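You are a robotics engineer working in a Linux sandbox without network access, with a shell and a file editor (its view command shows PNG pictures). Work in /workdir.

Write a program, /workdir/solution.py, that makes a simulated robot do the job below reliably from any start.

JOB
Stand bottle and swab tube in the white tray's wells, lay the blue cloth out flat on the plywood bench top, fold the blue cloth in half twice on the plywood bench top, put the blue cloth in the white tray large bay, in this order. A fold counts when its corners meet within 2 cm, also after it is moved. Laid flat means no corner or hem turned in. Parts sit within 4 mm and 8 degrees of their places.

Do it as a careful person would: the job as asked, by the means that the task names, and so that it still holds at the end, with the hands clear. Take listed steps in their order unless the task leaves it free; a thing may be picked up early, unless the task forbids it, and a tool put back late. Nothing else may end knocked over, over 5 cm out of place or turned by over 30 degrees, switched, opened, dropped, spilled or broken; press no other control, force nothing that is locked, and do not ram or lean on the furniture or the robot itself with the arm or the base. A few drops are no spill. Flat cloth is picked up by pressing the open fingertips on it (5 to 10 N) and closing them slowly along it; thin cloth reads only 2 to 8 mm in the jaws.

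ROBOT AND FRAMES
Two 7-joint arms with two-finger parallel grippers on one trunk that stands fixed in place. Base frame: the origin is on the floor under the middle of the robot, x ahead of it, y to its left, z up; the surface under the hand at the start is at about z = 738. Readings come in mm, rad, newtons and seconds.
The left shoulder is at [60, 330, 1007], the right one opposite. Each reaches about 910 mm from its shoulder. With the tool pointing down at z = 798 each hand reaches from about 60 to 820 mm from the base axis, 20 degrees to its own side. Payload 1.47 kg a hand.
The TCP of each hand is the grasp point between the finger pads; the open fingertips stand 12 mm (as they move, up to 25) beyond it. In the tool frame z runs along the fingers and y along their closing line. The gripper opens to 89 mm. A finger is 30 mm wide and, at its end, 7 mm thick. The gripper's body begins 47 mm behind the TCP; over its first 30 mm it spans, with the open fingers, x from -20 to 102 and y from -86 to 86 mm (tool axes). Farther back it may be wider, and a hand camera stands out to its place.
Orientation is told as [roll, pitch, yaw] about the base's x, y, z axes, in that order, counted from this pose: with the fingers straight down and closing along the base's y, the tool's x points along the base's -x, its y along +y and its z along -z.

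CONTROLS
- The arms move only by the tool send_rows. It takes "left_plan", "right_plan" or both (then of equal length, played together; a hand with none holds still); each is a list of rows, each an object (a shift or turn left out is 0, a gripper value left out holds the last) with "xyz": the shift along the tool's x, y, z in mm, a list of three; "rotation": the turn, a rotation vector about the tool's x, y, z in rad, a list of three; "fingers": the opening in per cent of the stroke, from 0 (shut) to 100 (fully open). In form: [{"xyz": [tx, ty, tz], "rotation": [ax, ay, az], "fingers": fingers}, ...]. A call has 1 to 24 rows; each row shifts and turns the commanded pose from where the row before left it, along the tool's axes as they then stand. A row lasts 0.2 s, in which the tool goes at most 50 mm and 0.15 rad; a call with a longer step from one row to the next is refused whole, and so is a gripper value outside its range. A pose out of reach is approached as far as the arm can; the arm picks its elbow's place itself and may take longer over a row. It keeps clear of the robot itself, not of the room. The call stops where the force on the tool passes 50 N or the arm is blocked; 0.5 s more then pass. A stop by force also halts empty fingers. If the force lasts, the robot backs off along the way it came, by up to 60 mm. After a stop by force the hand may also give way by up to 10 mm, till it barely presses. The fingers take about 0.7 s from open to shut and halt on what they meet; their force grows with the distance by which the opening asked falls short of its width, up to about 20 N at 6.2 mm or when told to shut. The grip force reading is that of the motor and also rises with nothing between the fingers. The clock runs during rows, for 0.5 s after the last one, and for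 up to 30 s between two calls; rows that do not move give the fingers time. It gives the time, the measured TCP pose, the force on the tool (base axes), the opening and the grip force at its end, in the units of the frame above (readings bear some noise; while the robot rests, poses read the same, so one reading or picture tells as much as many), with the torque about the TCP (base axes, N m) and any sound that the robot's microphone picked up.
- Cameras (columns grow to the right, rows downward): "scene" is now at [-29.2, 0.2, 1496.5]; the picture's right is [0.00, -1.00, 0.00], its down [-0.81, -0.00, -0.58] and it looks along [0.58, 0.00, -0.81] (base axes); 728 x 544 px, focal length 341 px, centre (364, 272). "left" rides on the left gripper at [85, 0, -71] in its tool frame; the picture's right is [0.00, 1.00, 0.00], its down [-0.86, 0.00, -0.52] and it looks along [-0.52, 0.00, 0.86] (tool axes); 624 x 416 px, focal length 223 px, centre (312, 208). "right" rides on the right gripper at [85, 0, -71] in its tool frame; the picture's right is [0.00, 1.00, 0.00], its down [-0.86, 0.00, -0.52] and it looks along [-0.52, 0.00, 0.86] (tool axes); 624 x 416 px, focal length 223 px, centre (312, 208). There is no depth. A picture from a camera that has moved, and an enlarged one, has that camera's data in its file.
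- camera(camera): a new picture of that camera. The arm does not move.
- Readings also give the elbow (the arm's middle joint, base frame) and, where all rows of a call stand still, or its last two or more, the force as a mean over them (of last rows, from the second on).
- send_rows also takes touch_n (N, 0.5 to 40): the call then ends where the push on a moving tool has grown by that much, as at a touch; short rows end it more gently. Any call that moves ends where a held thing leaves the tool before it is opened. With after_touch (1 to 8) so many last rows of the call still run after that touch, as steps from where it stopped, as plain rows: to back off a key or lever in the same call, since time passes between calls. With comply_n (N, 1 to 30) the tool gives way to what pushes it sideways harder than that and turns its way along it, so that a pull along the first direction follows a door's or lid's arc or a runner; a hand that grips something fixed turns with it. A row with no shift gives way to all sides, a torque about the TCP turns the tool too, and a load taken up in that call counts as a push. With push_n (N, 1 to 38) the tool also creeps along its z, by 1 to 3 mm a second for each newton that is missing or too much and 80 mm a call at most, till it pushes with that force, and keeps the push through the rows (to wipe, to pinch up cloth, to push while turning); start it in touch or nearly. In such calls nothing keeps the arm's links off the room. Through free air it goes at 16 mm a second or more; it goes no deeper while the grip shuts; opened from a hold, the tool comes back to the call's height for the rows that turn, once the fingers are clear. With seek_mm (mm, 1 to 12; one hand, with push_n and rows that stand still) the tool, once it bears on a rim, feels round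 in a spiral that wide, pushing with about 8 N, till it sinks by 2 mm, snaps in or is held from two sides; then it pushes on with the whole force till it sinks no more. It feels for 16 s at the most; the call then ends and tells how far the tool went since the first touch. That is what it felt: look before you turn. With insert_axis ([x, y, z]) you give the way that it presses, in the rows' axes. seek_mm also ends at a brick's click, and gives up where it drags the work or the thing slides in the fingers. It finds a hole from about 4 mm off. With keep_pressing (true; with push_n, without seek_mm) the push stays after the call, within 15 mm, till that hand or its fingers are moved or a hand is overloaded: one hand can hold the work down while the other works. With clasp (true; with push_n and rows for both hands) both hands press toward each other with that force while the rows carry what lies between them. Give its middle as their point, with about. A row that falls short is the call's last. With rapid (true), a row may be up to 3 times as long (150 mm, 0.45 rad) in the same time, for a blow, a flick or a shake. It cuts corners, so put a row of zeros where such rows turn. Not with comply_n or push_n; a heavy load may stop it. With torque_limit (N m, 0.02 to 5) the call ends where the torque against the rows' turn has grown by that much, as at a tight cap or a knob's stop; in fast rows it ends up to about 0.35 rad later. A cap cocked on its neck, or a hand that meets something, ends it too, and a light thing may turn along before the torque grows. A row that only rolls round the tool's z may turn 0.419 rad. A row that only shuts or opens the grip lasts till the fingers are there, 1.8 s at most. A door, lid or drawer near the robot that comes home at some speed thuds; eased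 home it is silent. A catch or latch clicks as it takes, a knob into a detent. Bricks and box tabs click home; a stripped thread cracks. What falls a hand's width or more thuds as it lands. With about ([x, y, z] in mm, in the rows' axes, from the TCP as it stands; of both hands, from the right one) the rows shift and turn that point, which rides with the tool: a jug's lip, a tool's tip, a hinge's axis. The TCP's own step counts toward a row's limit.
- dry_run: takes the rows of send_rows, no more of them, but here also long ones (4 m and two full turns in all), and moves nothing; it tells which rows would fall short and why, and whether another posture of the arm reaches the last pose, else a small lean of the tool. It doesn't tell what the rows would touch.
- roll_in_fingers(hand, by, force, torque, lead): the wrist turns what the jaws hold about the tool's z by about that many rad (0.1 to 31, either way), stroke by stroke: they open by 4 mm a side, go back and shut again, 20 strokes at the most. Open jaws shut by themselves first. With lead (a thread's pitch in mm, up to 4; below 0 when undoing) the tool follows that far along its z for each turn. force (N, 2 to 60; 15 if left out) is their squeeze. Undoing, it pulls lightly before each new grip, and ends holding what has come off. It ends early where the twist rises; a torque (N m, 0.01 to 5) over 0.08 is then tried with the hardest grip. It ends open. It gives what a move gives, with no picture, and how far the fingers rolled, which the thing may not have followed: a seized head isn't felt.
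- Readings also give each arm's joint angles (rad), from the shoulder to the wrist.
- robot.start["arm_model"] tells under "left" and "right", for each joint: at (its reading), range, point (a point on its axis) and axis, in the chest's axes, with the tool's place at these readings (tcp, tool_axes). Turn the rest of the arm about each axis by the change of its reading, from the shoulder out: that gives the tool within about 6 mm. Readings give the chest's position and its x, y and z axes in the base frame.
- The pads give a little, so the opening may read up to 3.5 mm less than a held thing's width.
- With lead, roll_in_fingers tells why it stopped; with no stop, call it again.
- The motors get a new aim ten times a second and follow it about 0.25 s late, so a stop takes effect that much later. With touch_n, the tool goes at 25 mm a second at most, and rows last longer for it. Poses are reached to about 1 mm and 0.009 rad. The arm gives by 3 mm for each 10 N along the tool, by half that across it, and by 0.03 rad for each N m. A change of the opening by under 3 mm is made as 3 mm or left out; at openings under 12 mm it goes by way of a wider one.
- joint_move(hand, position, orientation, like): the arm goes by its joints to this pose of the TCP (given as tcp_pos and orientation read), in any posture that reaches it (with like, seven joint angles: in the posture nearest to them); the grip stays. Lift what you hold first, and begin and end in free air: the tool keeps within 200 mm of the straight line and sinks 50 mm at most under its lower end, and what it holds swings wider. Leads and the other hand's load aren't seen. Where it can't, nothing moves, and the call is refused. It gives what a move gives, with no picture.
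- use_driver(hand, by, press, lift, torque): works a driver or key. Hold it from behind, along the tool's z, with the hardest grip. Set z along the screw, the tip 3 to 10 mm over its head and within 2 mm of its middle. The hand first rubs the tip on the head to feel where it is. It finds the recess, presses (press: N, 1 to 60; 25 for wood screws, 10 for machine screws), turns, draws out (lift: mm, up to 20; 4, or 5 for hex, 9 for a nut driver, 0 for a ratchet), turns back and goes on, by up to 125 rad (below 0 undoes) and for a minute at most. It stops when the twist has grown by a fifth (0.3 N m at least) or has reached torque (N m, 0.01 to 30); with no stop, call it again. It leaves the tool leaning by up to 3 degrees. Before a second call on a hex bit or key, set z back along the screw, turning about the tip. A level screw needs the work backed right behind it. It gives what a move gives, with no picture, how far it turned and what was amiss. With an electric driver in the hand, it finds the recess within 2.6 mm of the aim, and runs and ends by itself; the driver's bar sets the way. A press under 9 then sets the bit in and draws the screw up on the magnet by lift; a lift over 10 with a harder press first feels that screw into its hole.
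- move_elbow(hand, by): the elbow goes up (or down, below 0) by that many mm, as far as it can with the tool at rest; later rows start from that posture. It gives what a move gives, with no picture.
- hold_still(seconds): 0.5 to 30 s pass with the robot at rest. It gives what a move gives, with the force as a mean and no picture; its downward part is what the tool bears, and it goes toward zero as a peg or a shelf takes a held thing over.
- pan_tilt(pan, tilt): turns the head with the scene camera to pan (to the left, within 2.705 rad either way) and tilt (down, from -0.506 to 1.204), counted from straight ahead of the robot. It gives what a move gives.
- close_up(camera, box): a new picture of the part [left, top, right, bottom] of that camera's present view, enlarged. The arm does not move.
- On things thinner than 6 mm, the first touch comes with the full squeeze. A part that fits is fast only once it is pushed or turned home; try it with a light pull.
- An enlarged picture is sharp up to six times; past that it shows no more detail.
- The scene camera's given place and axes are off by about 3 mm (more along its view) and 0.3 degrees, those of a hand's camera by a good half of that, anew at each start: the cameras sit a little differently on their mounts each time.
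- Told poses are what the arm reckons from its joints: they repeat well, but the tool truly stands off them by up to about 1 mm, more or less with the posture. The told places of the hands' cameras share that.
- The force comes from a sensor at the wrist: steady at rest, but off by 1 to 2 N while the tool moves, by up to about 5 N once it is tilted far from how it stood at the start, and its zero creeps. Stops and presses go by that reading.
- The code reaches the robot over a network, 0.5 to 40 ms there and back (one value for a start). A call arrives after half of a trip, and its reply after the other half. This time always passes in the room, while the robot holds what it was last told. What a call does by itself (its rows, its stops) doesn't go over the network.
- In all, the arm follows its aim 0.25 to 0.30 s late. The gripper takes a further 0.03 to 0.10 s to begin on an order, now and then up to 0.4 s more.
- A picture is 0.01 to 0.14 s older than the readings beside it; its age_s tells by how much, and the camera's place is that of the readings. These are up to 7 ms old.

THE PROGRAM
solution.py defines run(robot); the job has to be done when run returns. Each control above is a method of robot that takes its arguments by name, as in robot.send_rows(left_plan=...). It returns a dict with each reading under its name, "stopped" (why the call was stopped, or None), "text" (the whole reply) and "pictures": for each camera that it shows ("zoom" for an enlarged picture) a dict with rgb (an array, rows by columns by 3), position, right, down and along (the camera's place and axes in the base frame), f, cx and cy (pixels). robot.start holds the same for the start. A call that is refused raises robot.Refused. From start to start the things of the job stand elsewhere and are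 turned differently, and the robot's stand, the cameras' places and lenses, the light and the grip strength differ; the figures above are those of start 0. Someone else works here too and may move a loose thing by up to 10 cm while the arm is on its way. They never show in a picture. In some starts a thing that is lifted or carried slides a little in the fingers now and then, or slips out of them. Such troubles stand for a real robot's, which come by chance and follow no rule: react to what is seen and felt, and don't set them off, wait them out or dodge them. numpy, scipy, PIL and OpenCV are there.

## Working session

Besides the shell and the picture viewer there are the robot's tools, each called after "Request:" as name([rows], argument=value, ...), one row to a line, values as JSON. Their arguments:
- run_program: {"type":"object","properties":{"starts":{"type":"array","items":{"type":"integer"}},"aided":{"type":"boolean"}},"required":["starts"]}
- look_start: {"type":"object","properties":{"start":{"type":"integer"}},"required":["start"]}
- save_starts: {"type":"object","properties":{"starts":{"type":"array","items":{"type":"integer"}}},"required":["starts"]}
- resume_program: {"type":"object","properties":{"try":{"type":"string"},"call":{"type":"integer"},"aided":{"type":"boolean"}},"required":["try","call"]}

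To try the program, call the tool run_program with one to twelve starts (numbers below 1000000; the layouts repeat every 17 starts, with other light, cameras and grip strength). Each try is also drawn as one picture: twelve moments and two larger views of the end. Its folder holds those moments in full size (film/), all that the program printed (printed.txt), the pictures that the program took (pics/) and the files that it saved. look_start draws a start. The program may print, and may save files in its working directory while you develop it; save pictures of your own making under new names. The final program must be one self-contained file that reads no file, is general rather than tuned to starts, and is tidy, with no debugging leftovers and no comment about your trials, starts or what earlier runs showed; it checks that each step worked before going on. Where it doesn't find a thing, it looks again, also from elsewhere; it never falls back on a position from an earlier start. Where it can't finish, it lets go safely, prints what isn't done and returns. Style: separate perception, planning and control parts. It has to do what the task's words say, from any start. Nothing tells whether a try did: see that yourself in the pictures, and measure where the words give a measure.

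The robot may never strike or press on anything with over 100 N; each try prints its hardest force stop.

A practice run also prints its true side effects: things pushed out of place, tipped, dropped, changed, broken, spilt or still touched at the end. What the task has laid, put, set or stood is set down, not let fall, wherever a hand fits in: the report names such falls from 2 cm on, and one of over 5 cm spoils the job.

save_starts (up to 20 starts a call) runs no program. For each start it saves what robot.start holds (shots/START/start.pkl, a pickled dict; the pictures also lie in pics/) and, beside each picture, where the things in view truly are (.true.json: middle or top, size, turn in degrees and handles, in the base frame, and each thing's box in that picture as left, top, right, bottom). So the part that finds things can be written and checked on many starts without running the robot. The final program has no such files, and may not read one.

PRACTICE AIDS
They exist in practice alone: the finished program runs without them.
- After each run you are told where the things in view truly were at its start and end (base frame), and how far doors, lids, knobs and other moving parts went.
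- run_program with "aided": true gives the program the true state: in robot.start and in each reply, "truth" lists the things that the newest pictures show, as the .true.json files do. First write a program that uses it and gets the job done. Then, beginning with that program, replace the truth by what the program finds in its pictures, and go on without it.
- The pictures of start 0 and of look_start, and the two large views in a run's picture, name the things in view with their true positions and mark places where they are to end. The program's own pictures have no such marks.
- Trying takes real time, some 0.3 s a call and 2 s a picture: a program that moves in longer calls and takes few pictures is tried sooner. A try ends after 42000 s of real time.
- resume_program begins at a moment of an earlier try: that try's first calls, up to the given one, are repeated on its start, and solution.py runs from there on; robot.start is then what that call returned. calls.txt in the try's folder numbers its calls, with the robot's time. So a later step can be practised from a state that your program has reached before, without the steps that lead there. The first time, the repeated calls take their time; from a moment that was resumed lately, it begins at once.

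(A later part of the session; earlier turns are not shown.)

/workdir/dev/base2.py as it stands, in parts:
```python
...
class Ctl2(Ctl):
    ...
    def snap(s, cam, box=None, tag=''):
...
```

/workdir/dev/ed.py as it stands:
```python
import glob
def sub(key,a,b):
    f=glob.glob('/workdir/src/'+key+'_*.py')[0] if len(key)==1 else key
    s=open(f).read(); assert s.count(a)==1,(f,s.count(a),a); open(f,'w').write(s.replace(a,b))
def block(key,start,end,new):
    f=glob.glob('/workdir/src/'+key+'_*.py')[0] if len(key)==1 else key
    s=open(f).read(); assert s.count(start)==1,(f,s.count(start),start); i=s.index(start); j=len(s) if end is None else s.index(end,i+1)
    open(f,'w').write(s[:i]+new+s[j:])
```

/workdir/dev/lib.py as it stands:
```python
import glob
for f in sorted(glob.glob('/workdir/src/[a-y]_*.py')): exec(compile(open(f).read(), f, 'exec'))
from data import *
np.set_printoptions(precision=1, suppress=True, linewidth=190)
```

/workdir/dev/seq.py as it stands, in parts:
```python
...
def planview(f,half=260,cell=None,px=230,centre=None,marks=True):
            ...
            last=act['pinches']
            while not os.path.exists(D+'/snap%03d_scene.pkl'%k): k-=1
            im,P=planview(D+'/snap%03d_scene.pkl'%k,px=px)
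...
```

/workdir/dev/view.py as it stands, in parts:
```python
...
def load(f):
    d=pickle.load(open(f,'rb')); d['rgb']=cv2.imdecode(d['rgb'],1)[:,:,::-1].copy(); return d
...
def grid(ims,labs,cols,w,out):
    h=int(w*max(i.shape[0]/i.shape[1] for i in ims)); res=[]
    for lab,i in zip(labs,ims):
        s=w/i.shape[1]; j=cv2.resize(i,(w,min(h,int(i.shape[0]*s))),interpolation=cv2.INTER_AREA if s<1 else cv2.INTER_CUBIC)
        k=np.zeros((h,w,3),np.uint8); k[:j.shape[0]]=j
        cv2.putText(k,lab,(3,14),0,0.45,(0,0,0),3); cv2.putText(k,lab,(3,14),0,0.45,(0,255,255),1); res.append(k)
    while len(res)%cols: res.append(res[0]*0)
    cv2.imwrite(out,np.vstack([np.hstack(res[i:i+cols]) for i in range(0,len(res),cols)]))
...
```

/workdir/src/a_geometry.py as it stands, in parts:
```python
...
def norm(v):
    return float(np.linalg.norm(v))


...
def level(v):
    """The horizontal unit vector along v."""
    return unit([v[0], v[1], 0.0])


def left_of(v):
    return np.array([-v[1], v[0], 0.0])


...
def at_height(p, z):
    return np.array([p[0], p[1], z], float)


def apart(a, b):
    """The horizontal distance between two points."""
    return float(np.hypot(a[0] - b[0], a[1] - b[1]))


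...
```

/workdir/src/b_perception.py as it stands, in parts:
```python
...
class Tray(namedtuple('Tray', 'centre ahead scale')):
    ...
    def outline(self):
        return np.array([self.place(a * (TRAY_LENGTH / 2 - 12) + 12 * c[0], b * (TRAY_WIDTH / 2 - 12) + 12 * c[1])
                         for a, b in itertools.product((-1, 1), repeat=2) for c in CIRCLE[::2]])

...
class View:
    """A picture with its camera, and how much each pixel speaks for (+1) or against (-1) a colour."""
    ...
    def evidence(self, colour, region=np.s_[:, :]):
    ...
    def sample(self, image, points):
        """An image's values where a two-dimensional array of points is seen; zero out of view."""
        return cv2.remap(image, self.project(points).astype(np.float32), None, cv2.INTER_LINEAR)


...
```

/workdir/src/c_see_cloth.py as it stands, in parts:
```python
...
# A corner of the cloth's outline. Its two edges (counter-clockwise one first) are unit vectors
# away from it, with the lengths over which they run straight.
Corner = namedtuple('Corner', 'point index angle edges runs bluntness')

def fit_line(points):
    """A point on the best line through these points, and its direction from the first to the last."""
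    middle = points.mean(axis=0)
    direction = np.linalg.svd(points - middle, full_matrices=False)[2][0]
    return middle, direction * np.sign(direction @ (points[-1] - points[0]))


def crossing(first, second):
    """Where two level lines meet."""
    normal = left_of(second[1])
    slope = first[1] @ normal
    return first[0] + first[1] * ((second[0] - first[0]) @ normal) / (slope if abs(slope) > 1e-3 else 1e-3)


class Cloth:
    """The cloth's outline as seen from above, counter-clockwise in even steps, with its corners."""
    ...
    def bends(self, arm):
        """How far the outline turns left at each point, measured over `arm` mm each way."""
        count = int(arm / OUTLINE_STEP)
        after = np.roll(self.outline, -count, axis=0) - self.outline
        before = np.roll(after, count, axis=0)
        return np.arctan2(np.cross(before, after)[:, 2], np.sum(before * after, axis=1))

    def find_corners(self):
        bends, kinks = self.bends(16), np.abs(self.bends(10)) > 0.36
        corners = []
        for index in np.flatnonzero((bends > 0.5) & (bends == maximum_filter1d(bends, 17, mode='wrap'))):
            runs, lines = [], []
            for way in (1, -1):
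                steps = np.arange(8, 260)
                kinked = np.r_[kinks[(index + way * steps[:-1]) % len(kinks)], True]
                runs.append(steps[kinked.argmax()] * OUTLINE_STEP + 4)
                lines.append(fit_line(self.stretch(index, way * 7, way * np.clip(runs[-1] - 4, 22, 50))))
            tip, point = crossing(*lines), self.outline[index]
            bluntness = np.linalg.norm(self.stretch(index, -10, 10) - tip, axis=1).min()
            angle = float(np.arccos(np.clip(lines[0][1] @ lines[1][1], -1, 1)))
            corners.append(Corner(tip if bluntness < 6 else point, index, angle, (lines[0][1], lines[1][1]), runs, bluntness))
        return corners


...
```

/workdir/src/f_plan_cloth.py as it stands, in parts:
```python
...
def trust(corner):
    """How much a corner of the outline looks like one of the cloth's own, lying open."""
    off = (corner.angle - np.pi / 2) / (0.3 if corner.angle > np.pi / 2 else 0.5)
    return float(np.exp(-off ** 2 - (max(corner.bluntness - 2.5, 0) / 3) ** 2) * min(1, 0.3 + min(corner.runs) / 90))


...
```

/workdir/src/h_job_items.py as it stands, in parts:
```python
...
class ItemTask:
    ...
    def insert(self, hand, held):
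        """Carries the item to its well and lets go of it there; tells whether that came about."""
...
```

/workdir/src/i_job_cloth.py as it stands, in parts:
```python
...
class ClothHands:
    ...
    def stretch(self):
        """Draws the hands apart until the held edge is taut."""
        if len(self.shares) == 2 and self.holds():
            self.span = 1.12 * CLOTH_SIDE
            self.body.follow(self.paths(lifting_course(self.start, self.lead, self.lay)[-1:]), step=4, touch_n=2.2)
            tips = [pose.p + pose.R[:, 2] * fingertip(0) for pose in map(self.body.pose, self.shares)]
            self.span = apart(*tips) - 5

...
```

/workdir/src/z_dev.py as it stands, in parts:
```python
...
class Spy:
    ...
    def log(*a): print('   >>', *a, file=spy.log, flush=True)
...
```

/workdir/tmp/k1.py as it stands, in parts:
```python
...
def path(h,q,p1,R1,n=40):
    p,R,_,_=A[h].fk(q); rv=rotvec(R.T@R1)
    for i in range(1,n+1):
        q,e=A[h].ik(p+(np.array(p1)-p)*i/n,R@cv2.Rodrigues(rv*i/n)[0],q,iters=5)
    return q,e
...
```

```bash
cd /workdir && cat > tmp/t5.py <<'E'
import sys,os; sys.path.insert(0,'dev')
from lib import *
S=pickle.load(open('tmp/set.pkl','rb'))
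X=[];Y=[];G=[];T=[];ims={0:[],1:[]}
def feats(c,k,v,prev):
    f={}
    f['off']=((k.angle-np.pi/2)); f['blunt_ang']=max(0,k.angle-1.65); f['sharp']=max(0,1.4-k.angle); del f['off']
    f['blunt']=min(k.bluntness,8); f['minrun']=np.log(min(k.runs)); f['maxrun']=np.log(max(k.runs))
    for arm in (8,40,70): f['b%d'%arm]=c.bends(arm)[k.index]
    f['far']=apart(k.point,c.middle)/100
    f['area']=c.area/332**2
    # shading
    inward=level(k.edges[0]+k.edges[1]); ref=np.median(v.sample(v.light,(c.middle+(c.outline[::5]-c.middle)*0.6)[None]))
    seg=c.stretch(k.index,-40,40); t=np.gradient(seg,axis=0); n=np.array([left_of(level(x)) for x in t])
    L=[v.sample(v.light,(seg+n*d)[None])[0] for d in (4,8,14,22)]
    f['rough']=np.log(np.std(L)+0.005); f['edge']=np.mean(np.abs(L[0]-L[2]))*10
    O=[v.sample(v.light,(seg-n*d)[None])[0] for d in (4,20)]
    f['shadow']=np.clip(np.mean(O[1]-O[0]),-0.1,0.5)*5
    f['tail']=0;f['head']=0
    if prev and prev['name']!='draw':
        d=prev['lay'][1]; s=c.outline@d
        f['tail']=float(k.point@d<s.min()+15); f['head']=float(k.point@d>s.max()-50)
    return f
for i,s in enumerate(S):
    c=Cloth(s['outline']); v=View(snap(s['f']))
    for k in c.corners:
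        d=np.linalg.norm((s['seen']-k.point)[:,:2],axis=1).min()
        f=feats(c,k,v,s['prev']); X.append(list(f.values())); Y.append(d); G.append(i); T.append(trust(k))
pickle.dump((list(f),np.array(X),np.array(Y),np.array(G),np.array(T)),open('tmp/feat.pkl','wb'))
E
python tmp/t5.py; cat > tmp/t6.py <<'E'
import pickle,numpy as np
from scipy.optimize import minimize
N,X,D,G,T=pickle.load(open('tmp/feat.pkl','rb'))
m=X[:,N.index('area')]<0.8; X,D,G,T=X[m],D[m],G[m],T[m]; Y=D<25
print(len(Y),Y.mean())
def fit(cols):
    A=np.column_stack([np.ones(len(Y))]+cols)
    def L(w): z=A@w; return np.mean(np.logaddexp(0,z)-Y*z)+1e-4*w[1:]@w[1:]
    r=minimize(L,np.zeros(A.shape[1])); return r.fun,r.x
print('none',fit([])[0],'trust',fit([np.log(T+0.01)])[0])
sel=[]
for _ in range(9):
    r=sorted((fit([X[:,j] for j in sel+[i]])[0],i) for i in range(len(N)) if i not in sel)
    sel.append(r[0][1]); print(N[r[0][1]],round(r[0][0],3),[(N[i],round(l,3)) for l,i in r[1:4]],np.round(fit([X[:,j] for j in sel])[1],2))
E
python tmp/t6.py
```

```text
1280 0.36484375
none 0.6561542980123 trust 0.6319014600550248
b70 0.539 [('b40', np.float64(0.549)), ('b8', np.float64(0.579)), ('far', np.float64(0.58))] [-3.08  2.08]
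b8 0.515 [('tail', np.float64(0.517)), ('area', np.float64(0.523)), ('far', np.float64(0.529))] [-3.89  1.7   1.46]
tail 0.494 [('area', np.float64(0.505)), ('shadow', np.float64(0.508)), ('far', np.float64(0.508))] [-3.92  1.53  1.47  1.32]
area 0.487 [('shadow', np.float64(0.487)), ('maxrun', np.float64(0.488)), ('far', np.float64(0.49))] [-4.54  1.55  1.31  1.24  1.64]
maxrun 0.477 [('minrun', np.float64(0.481)), ('shadow', np.float64(0.483)), ('blunt', np.float64(0.484))] [-3.13  1.69  1.33  1.37  2.28 -0.43]
rough 0.472 [('shadow', np.float64(0.472)), ('blunt', np.float64(0.473)), ('edge', np.float64(0.474))] [-3.85  1.68  1.37  1.33  2.26 -0.52 -0.41]
blunt 0.467 [('shadow', np.float64(0.468)), ('minrun', np.float64(0.469)), ('sharp', np.float64(0.469))] [-4.17  1.49  1.42  1.39  2.39 -0.54 -0.47  0.12]
shadow 0.463 [('minrun', np.float64(0.465)), ('b40', np.float64(0.466)), ('far', np.float64(0.467))] [-3.46  1.43  1.41  1.4   2.09 -0.55 -0.43  0.12 -0.38]
minrun 0.461 [('b40', np.float64(0.462)), ('head', np.float64(0.462)), ('blunt_ang', np.float64(0.463))] [-3.2   1.47  1.45  1.44  2.2  -0.43 -0.53  0.12 -0.39 -0.33]
```

```bash
cd /workdir && cat > tmp/t7.py <<'E'
import sys,os; sys.path.insert(0,'dev')
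from lib import *
S=pickle.load(open('tmp/set.pkl','rb'))
rows=[]
for s,n in zip(S,S[1:]):
    if s['f'].split('/')[1]!=n['f'].split('/')[1] or n['prev'] is None or s['open']>0.8: continue
    a=n['prev']
    if len(a['pinches'])<2 or a['name']=='draw': continue
    d=np.array([np.linalg.norm((s['seen']-p)[:,:2],axis=1) for p,_ in a['pinches']]); i,j=d.argmin(1); far=np.sort(d.min(1))
    kind='same' if i==j else 'adj' if (i-j)%2 else 'diag'
    rows.append((kind if far[1]<55 else 'one' if far[0]<55 else 'none',s['open'],n['open']))
for k in ('adj','diag','one','none'):
    print(k,' '.join('%.0f>%.0f'%(a*100,b*100) for kk,a,b in sorted(rows) if kk==k))
# availability
av=[]
for s in S:
    if s['open']>0.8 or s['prev'] is None: continue
    c=Cloth(s['outline']); vis=[min(apart(k.point,p) for k in c.corners)<35 for p in s['seen']]
    av.append((s['prev']['name']=='single',any(vis[i] and vis[i-1] for i in range(4))))
av=np.array(av); print('adjacent available after single',av[av[:,0]][:,1].mean(),av[:,0].sum(),'after two',av[~av[:,0]][:,1].mean())
E
python tmp/t7.py
```

```text
adj 27>37 29>47 31>30 31>31 32>31 32>32 32>43 33>78 33>82 34>67 35>41 35>51 36>38 36>50 36>70 37>39 37>53 38>41 40>66 40>66 41>39 42>50 42>73 43>42 43>73 44>39 45>60 45>75 46>79 50>53 50>85 50>91 50>94 51>78 51>82 52>81 53>56 53>77 53>96 54>77 56>57 57>90 59>62 61>78 62>90 62>96 64>77 66>85 68>77 70>97 71>86 72>74 73>61 73>75 73>76 73>81 74>56 75>72 75>76 75>78 75>85 75>88 76>97 77>72 77>81 77>88 77>89 77>94 78>77 78>78 78>90 78>97 79>97 80>85
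diag 29>38 32>35 34>53 35>40 37>62 39>35 39>50 41>39 47>89
one 29>39 29>40 32>48 34>42 37>45 38>51 39>34 39>43 40>52 41>40 41>56 41>71 44>46 44>59 45>64 46>47 50>75 51>61 56>75 58>68 60>50 61>86 67>83 77>89
none 34>58 38>33 40>54
adjacent available after single 0.65625 64 after two 0.967391304347826
```

```bash
cd /workdir && sed -e 's/<0.8;/>0.7;/; s/D<25/D<17/; s/range(9)/range(5)/' tmp/t6.py > tmp/t6b.py && python tmp/t6b.py | sed 's/np.float64//g'
cat > tmp/t8.py <<'E'
import sys,os; sys.path.insert(0,'dev')
from lib import *
S=pickle.load(open('tmp/set.pkl','rb')); R=[]
for s in S:
    if s['open']>0.8 or s['prev'] is None: continue
    c=Cloth(s['outline'])
    for a,b in itertools.permutations(c.corners,2):
        along,span=level(b.point-a.point),apart(a.point,b.point)
        if (c.middle-a.point)@left_of(along)<0 or span<110: continue
        d=np.array([np.linalg.norm((s['seen']-k.point)[:,:2],axis=1) for k in (a,b)]); i,j=d.argmin(1)
        if d.min(1).max()<28: R.append((span,min(a.edges[0]@along,-b.edges[1]@along),((c.outline-a.point)@-left_of(along)).max(),(i-j)%2))
R=np.array(R)
for k,bins in ((0,[110,170,220,270,310,345,360,500]),(1,[-1,0,0.4,0.6,0.8,0.95,1.01]),(2,[0,10,25,50,80,120,300])):
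    print([(lo,int(m.sum()),round(R[m,3].mean(),2)) for lo,hi in zip(bins,bins[1:]) for m in [(R[:,k]>=lo)&(R[:,k]<hi)&((R[:,0]<350)|(k==0))] if m.any()])
E
python tmp/t8.py | sed 's/np.float64//g'
```

```text
789 0.6159695817490495
none 0.6660027831498154 trust 0.5402656145645433
far 0.499 [('b70', (0.533)), ('blunt_ang', (0.538)), ('b40', (0.543))] [-16.22   7.93]
blunt_ang 0.468 [('b40', (0.474)), ('b8', (0.474)), ('tail', (0.478))] [-11.61   5.97  -1.99]
tail 0.448 [('head', (0.452)), ('b8', (0.463)), ('maxrun', (0.463))] [-11.28   5.67  -2.02   1.22]
maxrun 0.438 [('edge', (0.44)), ('b8', (0.442)), ('rough', (0.445))] [-11.09   6.73  -2.14   1.39  -0.47]
edge 0.433 [('b8', (0.433)), ('head', (0.434)), ('b40', (0.436))] [-13.26   7.42  -2.07   1.53  -0.41   0.8 ]
[(110, 37, (0.92)), (170, 52, (0.96)), (220, 74, (0.95)), (270, 117, (0.9)), (310, 62, (0.69)), (345, 14, (0.0)), (360, 102, (0.0))]
[(-1, 21, (0.67)), (0, 29, (0.69)), (0.4, 41, (0.83)), (0.6, 61, (0.89)), (0.8, 83, (0.89)), (0.95, 110, (0.96))]
[(0, 119, (0.99)), (10, 79, (0.97)), (25, 56, (0.89)), (50, 45, (0.76)), (80, 18, (0.33)), (120, 8, (0.0))]
```

```bash
cd /workdir && cp -r src tmp/src_v1 && python - <<'E'
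import sys; sys.path.insert(0,'dev')
from ed import *
sub('c','''# away from it, with the lengths over which they run straight.
Corner = namedtuple('Corner', 'point index angle edges runs bluntness')''','''# away from it, with the lengths over which they run straight. A bold one is sharp and stands far out.
Corner = namedtuple('Corner', 'point index angle edges runs boldness')''')
sub('c','''        corners = []
''','''        boldness = 1.55 * self.bends(70) + 1.3 * self.bends(8)
        corners = []
''')
sub('c','''            corners.append(Corner(tip if bluntness < 6 else point, index, angle, (lines[0][1], lines[1][1]), runs, bluntness))
        return corners
''','''            corners.append(Corner(tip if bluntness < 6 else point, index, angle, (lines[0][1], lines[1][1]), runs, boldness[index]))
        return corners

    def nearest(self, point):
        return self.outline[np.argmin(np.linalg.norm(self.outline - point, axis=1))]


class Sheet:
    """A four-sided figure, given by its sides' lines counter-clockwise; side i runs from corner i to the next."""

    def __init__(self, lines):
        self.lines = lines
        self.corners = np.array([crossing(lines[i - 1], lines[i]) for i in range(4)])
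        self.middles = (self.corners + np.roll(self.corners, -1, axis=0)) / 2
        self.lengths = np.linalg.norm(np.roll(self.corners, -1, axis=0) - self.corners, axis=1)
        self.outward = np.array([-left_of(along) for _, along in lines])
        self.middle = self.corners.mean(axis=0)

    def side_toward(self, direction):
        return int(np.argmax(self.outward @ direction))


def fit_sheet(cloth):
    """The four-sided figure that follows the cloth's outline best."""
    box = cv2.boxPoints(cv2.minAreaRect(cloth.outline[:, :2].astype(np.float32)))
    box = [at_height(p, cloth.middle[2]) for p in box[::1 if cv2.contourArea(box, True) > 0 else -1]]
    sheet = Sheet([(box[i], level(box[(i + 1) % 4] - box[i])) for i in range(4)])
    side = np.argmax([(cloth.outline - middle) @ outward for middle, outward in zip(sheet.middles, sheet.outward)], axis=0)
    lines = []
    for i, (_, along) in enumerate(sheet.lines):
        position = (cloth.outline - sheet.middles[i]) @ along
        own = np.flatnonzero((side == i) & (np.abs(position) < 0.42 * sheet.lengths[i]))
        lines.append(fit_line(cloth.outline[own[np.argsort(position[own])]]) if len(own) > 10 else sheet.lines[i])
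    return Sheet(lines)


def misfit(cloth, sheet):
    """How far the outline strays from the figure's sides, and how far it stays from its corners."""
    outside = np.max([(cloth.outline - middle) @ outward for middle, outward in zip(sheet.middles, sheet.outward)], axis=0)
    return np.abs(outside).max(), max(apart(cloth.nearest(corner), corner) for corner in sheet.corners)


def refine_sheet(view, sheet, needed):
    """The figure as a hand camera sees it from nearby; None unless the needed sides are where they were."""
    blue, across = view.evidence('blue'), np.arange(-22, 22.1, 0.5)
    lines = list(sheet.lines)
    for i, (_, along) in enumerate(sheet.lines):
        points = sheet.middles[i] + np.linspace(-0.46, 0.46, 60)[:, None] * sheet.lengths[i] * along
        profiles = view.sample(blue, points[:, None] + across[:, None] * sheet.outward[i])
        clear = ((profiles[:, :6].min(axis=1) > 0.5) & (profiles[:, -6:].max(axis=1) < -0.5) & ((profiles == 0).sum(axis=1) < 2)
                 & (np.linalg.norm((points - view.position)[:, :2], axis=1) < 260))
        if clear.sum() >= 6:
            offsets = across[0] + 0.5 * (profiles[clear] > 0).sum(axis=1)
            lines[i] = sheet.middles[i] + sheet.outward[i] * np.median(offsets), along
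        elif i in needed:
            return None
    return Sheet(lines)
''')
E
cat > tmp/t9.py <<'E'
import sys,os; sys.path.insert(0,'dev')
from lib import *
from seq import planview
S=pickle.load(open('tmp/set.pkl','rb')); R=[]
for s in S:
    if s['open']<0.92: continue
    c=Cloth(s['outline']); sh=fit_sheet(c); m=misfit(c,sh)
    o=s['own']; L=np.linalg.norm((np.roll(o,1,0)-o)[:,:2],axis=1)
    d=np.array([s['seen'][np.argmin(np.linalg.norm(s['seen']-k,axis=1))]-k for k in sh.corners]); d-=np.median(d,axis=0)
    R.append((s['open'],s['f'][5:].replace('_start','/').replace('_scene.pkl','').replace('/snap','#'),c.area/332**2,np.sort(sh.lengths).round().astype(int),m,L.min(),np.linalg.norm(d,axis=1).max(),s['top']))
for r in sorted(R,key=lambda r:-r[0]): print('%.2f %s A%.2f %s stray %.0f corner %.0f | minL %.0f dev %.0f top %.0f'%(r[:4]+r[4]+r[5:]))
E
python tmp/t9.py
```

```text
1.00 018/15#048 A0.98 [327 329 330 333] stray 8 corner 7 | minL 325 dev 15 top 12
0.99 018/6#059 A0.98 [324 328 329 334] stray 6 corner 9 | minL 328 dev 4 top 9
0.99 020/3#053 A0.97 [319 324 333 334] stray 6 corner 9 | minL 315 dev 9 top 15
0.98 020/0#043 A0.99 [325 330 333 334] stray 4 corner 4 | minL 326 dev 4 top 8
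0.98 020/1#048 A0.99 [326 328 334 335] stray 10 corner 13 | minL 312 dev 18 top 7
0.98 020/1#052 A0.98 [325 327 331 333] stray 8 corner 7 | minL 324 dev 5 top 9
0.98 020/2#049 A0.97 [321 325 329 334] stray 6 corner 5 | minL 328 dev 7 top 10
0.98 020/2#057 A0.98 [324 328 331 331] stray 5 corner 5 | minL 328 dev 4 top 7
0.98 020/3#049 A0.99 [322 331 333 333] stray 5 corner 8 | minL 319 dev 7 top 12
0.98 020/3#057 A0.99 [323 333 333 333] stray 5 corner 8 | minL 320 dev 6 top 12
0.98 020/5#059 A0.98 [329 330 330 331] stray 9 corner 12 | minL 312 dev 16 top 11
0.97 018/12#047 A0.97 [319 323 330 337] stray 10 corner 10 | minL 315 dev 5 top 18
0.97 018/15#038 A0.97 [321 326 327 333] stray 14 corner 13 | minL 293 dev 35 top 18
0.97 019/5#079 A0.97 [311 329 333 337] stray 11 corner 11 | minL 299 dev 29 top 18
0.97 020/1#044 A0.97 [320 327 331 334] stray 11 corner 16 | minL 303 dev 21 top 15
0.97 020/1#060 A0.97 [324 326 327 333] stray 9 corner 5 | minL 324 dev 2 top 15
0.97 020/1#064 A0.99 [325 325 334 337] stray 16 corner 22 | minL 285 dev 23 top 9
0.97 020/3#037 A0.97 [321 326 330 335] stray 9 corner 12 | minL 312 dev 10 top 12
0.97 020/3#041 A0.98 [318 331 333 333] stray 6 corner 9 | minL 316 dev 6 top 11
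0.97 020/3#045 A0.97 [324 326 328 335] stray 7 corner 10 | minL 315 dev 8 top 11
0.97 020/6#044 A0.96 [321 325 327 327] stray 6 corner 7 | minL 324 dev 8 top 6
0.97 020/7#047 A0.97 [323 327 328 332] stray 9 corner 12 | minL 316 dev 6 top 19
0.97 020/7#055 A0.99 [330 330 331 333] stray 6 corner 9 | minL 323 dev 9 top 8
0.97 020/8#057 A0.98 [323 329 331 335] stray 9 corner 13 | minL 293 dev 25 top 15
0.96 018/0#043 A0.98 [320 321 332 342] stray 11 corner 13 | minL 303 dev 17 top 14
0.96 018/7#042 A0.97 [324 327 330 333] stray 17 corner 24 | minL 295 dev 21 top 22
0.96 019/5#063 A0.96 [313 323 334 335] stray 12 corner 18 | minL 298 dev 21 top 16
0.96 020/0#039 A0.97 [321 323 330 336] stray 8 corner 12 | minL 313 dev 10 top 15
0.96 020/1#056 A0.98 [322 323 336 336] stray 19 corner 25 | minL 280 dev 26 top 7
0.96 020/3#061 A0.97 [320 324 329 336] stray 8 corner 9 | minL 310 dev 8 top 15
0.96 020/7#043 A0.96 [321 324 328 331] stray 9 corner 13 | minL 314 dev 6 top 19
0.94 018/0#053 A0.93 [304 321 325 336] stray 19 corner 27 | minL 285 dev 42 top 16
0.94 018/1#056 A0.96 [318 319 332 335] stray 10 corner 7 | minL 308 dev 10 top 15
0.94 018/12#062 A0.94 [320 321 324 325] stray 18 corner 24 | minL 296 dev 21 top 18
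0.94 018/7#037 A0.94 [314 318 328 328] stray 12 corner 18 | minL 293 dev 47 top 21
0.94 019/13#079 A0.97 [319 320 332 343] stray 17 corner 25 | minL 278 dev 35 top 17
0.94 019/16#072 A0.93 [309 318 321 334] stray 15 corner 8 | minL 307 dev 8 top 19
0.94 019/3#079 A0.94 [309 316 327 335] stray 7 corner 6 | minL 298 dev 11 top 17
0.94 019/5#086 A0.93 [291 325 337 339] stray 10 corner 11 | minL 287 dev 39 top 21
0.94 019/5#094 A0.94 [315 319 326 335] stray 18 corner 25 | minL 291 dev 33 top 16
0.94 020/7#051 A0.97 [317 326 329 334] stray 16 corner 9 | minL 306 dev 24 top 15
0.93 019/3#061 A0.93 [307 314 324 335] stray 18 corner 8 | minL 300 dev 6 top 21
0.93 019/8#088 A0.94 [306 312 335 336] stray 9 corner 11 | minL 307 dev 13 top 18
0.93 020/6#050 A0.92 [310 315 324 330] stray 9 corner 9 | minL 315 dev 7 top 16
0.92 018/0#058 A0.92 [309 310 317 340] stray 16 corner 23 | minL 273 dev 28 top 18
0.92 018/12#052 A0.92 [301 314 330 331] stray 13 corner 17 | minL 302 dev 23 top 17
0.92 018/7#051 A0.92 [300 312 329 335] stray 11 corner 14 | minL 268 dev 39 top 16
0.92 019/13#056 A0.94 [307 315 331 336] stray 16 corner 22 | minL 274 dev 34 top 13
0.92 019/13#071 A0.94 [299 322 330 342] stray 16 corner 11 | minL 297 dev 26 top 18
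0.92 019/8#096 A0.91 [286 318 330 335] stray 13 corner 15 | minL 278 dev 11 top 17
0.92 020/8#047 A0.93 [310 317 326 327] stray 6 corner 5 | minL 292 dev 17 top 14
```

```bash
cd /workdir && cat > tmp/t10.py <<'E'
import sys,os; sys.path.insert(0,'dev')
from lib import *
from seq import planview
S=pickle.load(open('tmp/set.pkl','rb')); ims=[];labs=[]
want='018/15#048 020/1#048 020/5#059 018/15#038 019/5#079 020/1#044 020/8#057 018/0#043 019/5#063 019/5#086 020/7#051 020/8#047 020/3#037 020/7#047 020/0#039 018/6#059 020/3#053 018/7#037'.split()
for w in want:
    s=[s for s in S if s['f'][5:].replace('_start','/').replace('_scene.pkl','').replace('/snap','#')==w][0]
    c=Cloth(s['outline']); sh=fit_sheet(c)
    idx=[np.argmin(np.linalg.norm(s['seen']-k,axis=1)) for k in sh.corners]
    d=s['seen'][idx]-sh.corners; off=np.median(d,axis=0); i=np.argmax(np.linalg.norm(d-off,axis=1))
    im,P=planview(s['f'],half=70,px=300,centre=sh.corners[i]+(sh.middle-sh.corners[i])*0.2,marks=False)
    im=np.clip((im.astype(float)-20)*1.3,0,255).astype(np.uint8)
    cv2.circle(im,P(s['seen'][idx[i]]-off),3,(255,0,0),-1); cv2.circle(im,P(sh.corners[i]),2,(255,255,255),-1)
    ims.append(im); labs.append(w+' z%.0f'%(s['own'][idx[i]][2]-c.middle[2]+2))
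grid(ims,6,300,labs=labs)
E
python tmp/t10.py
```

```text
(no output)
```

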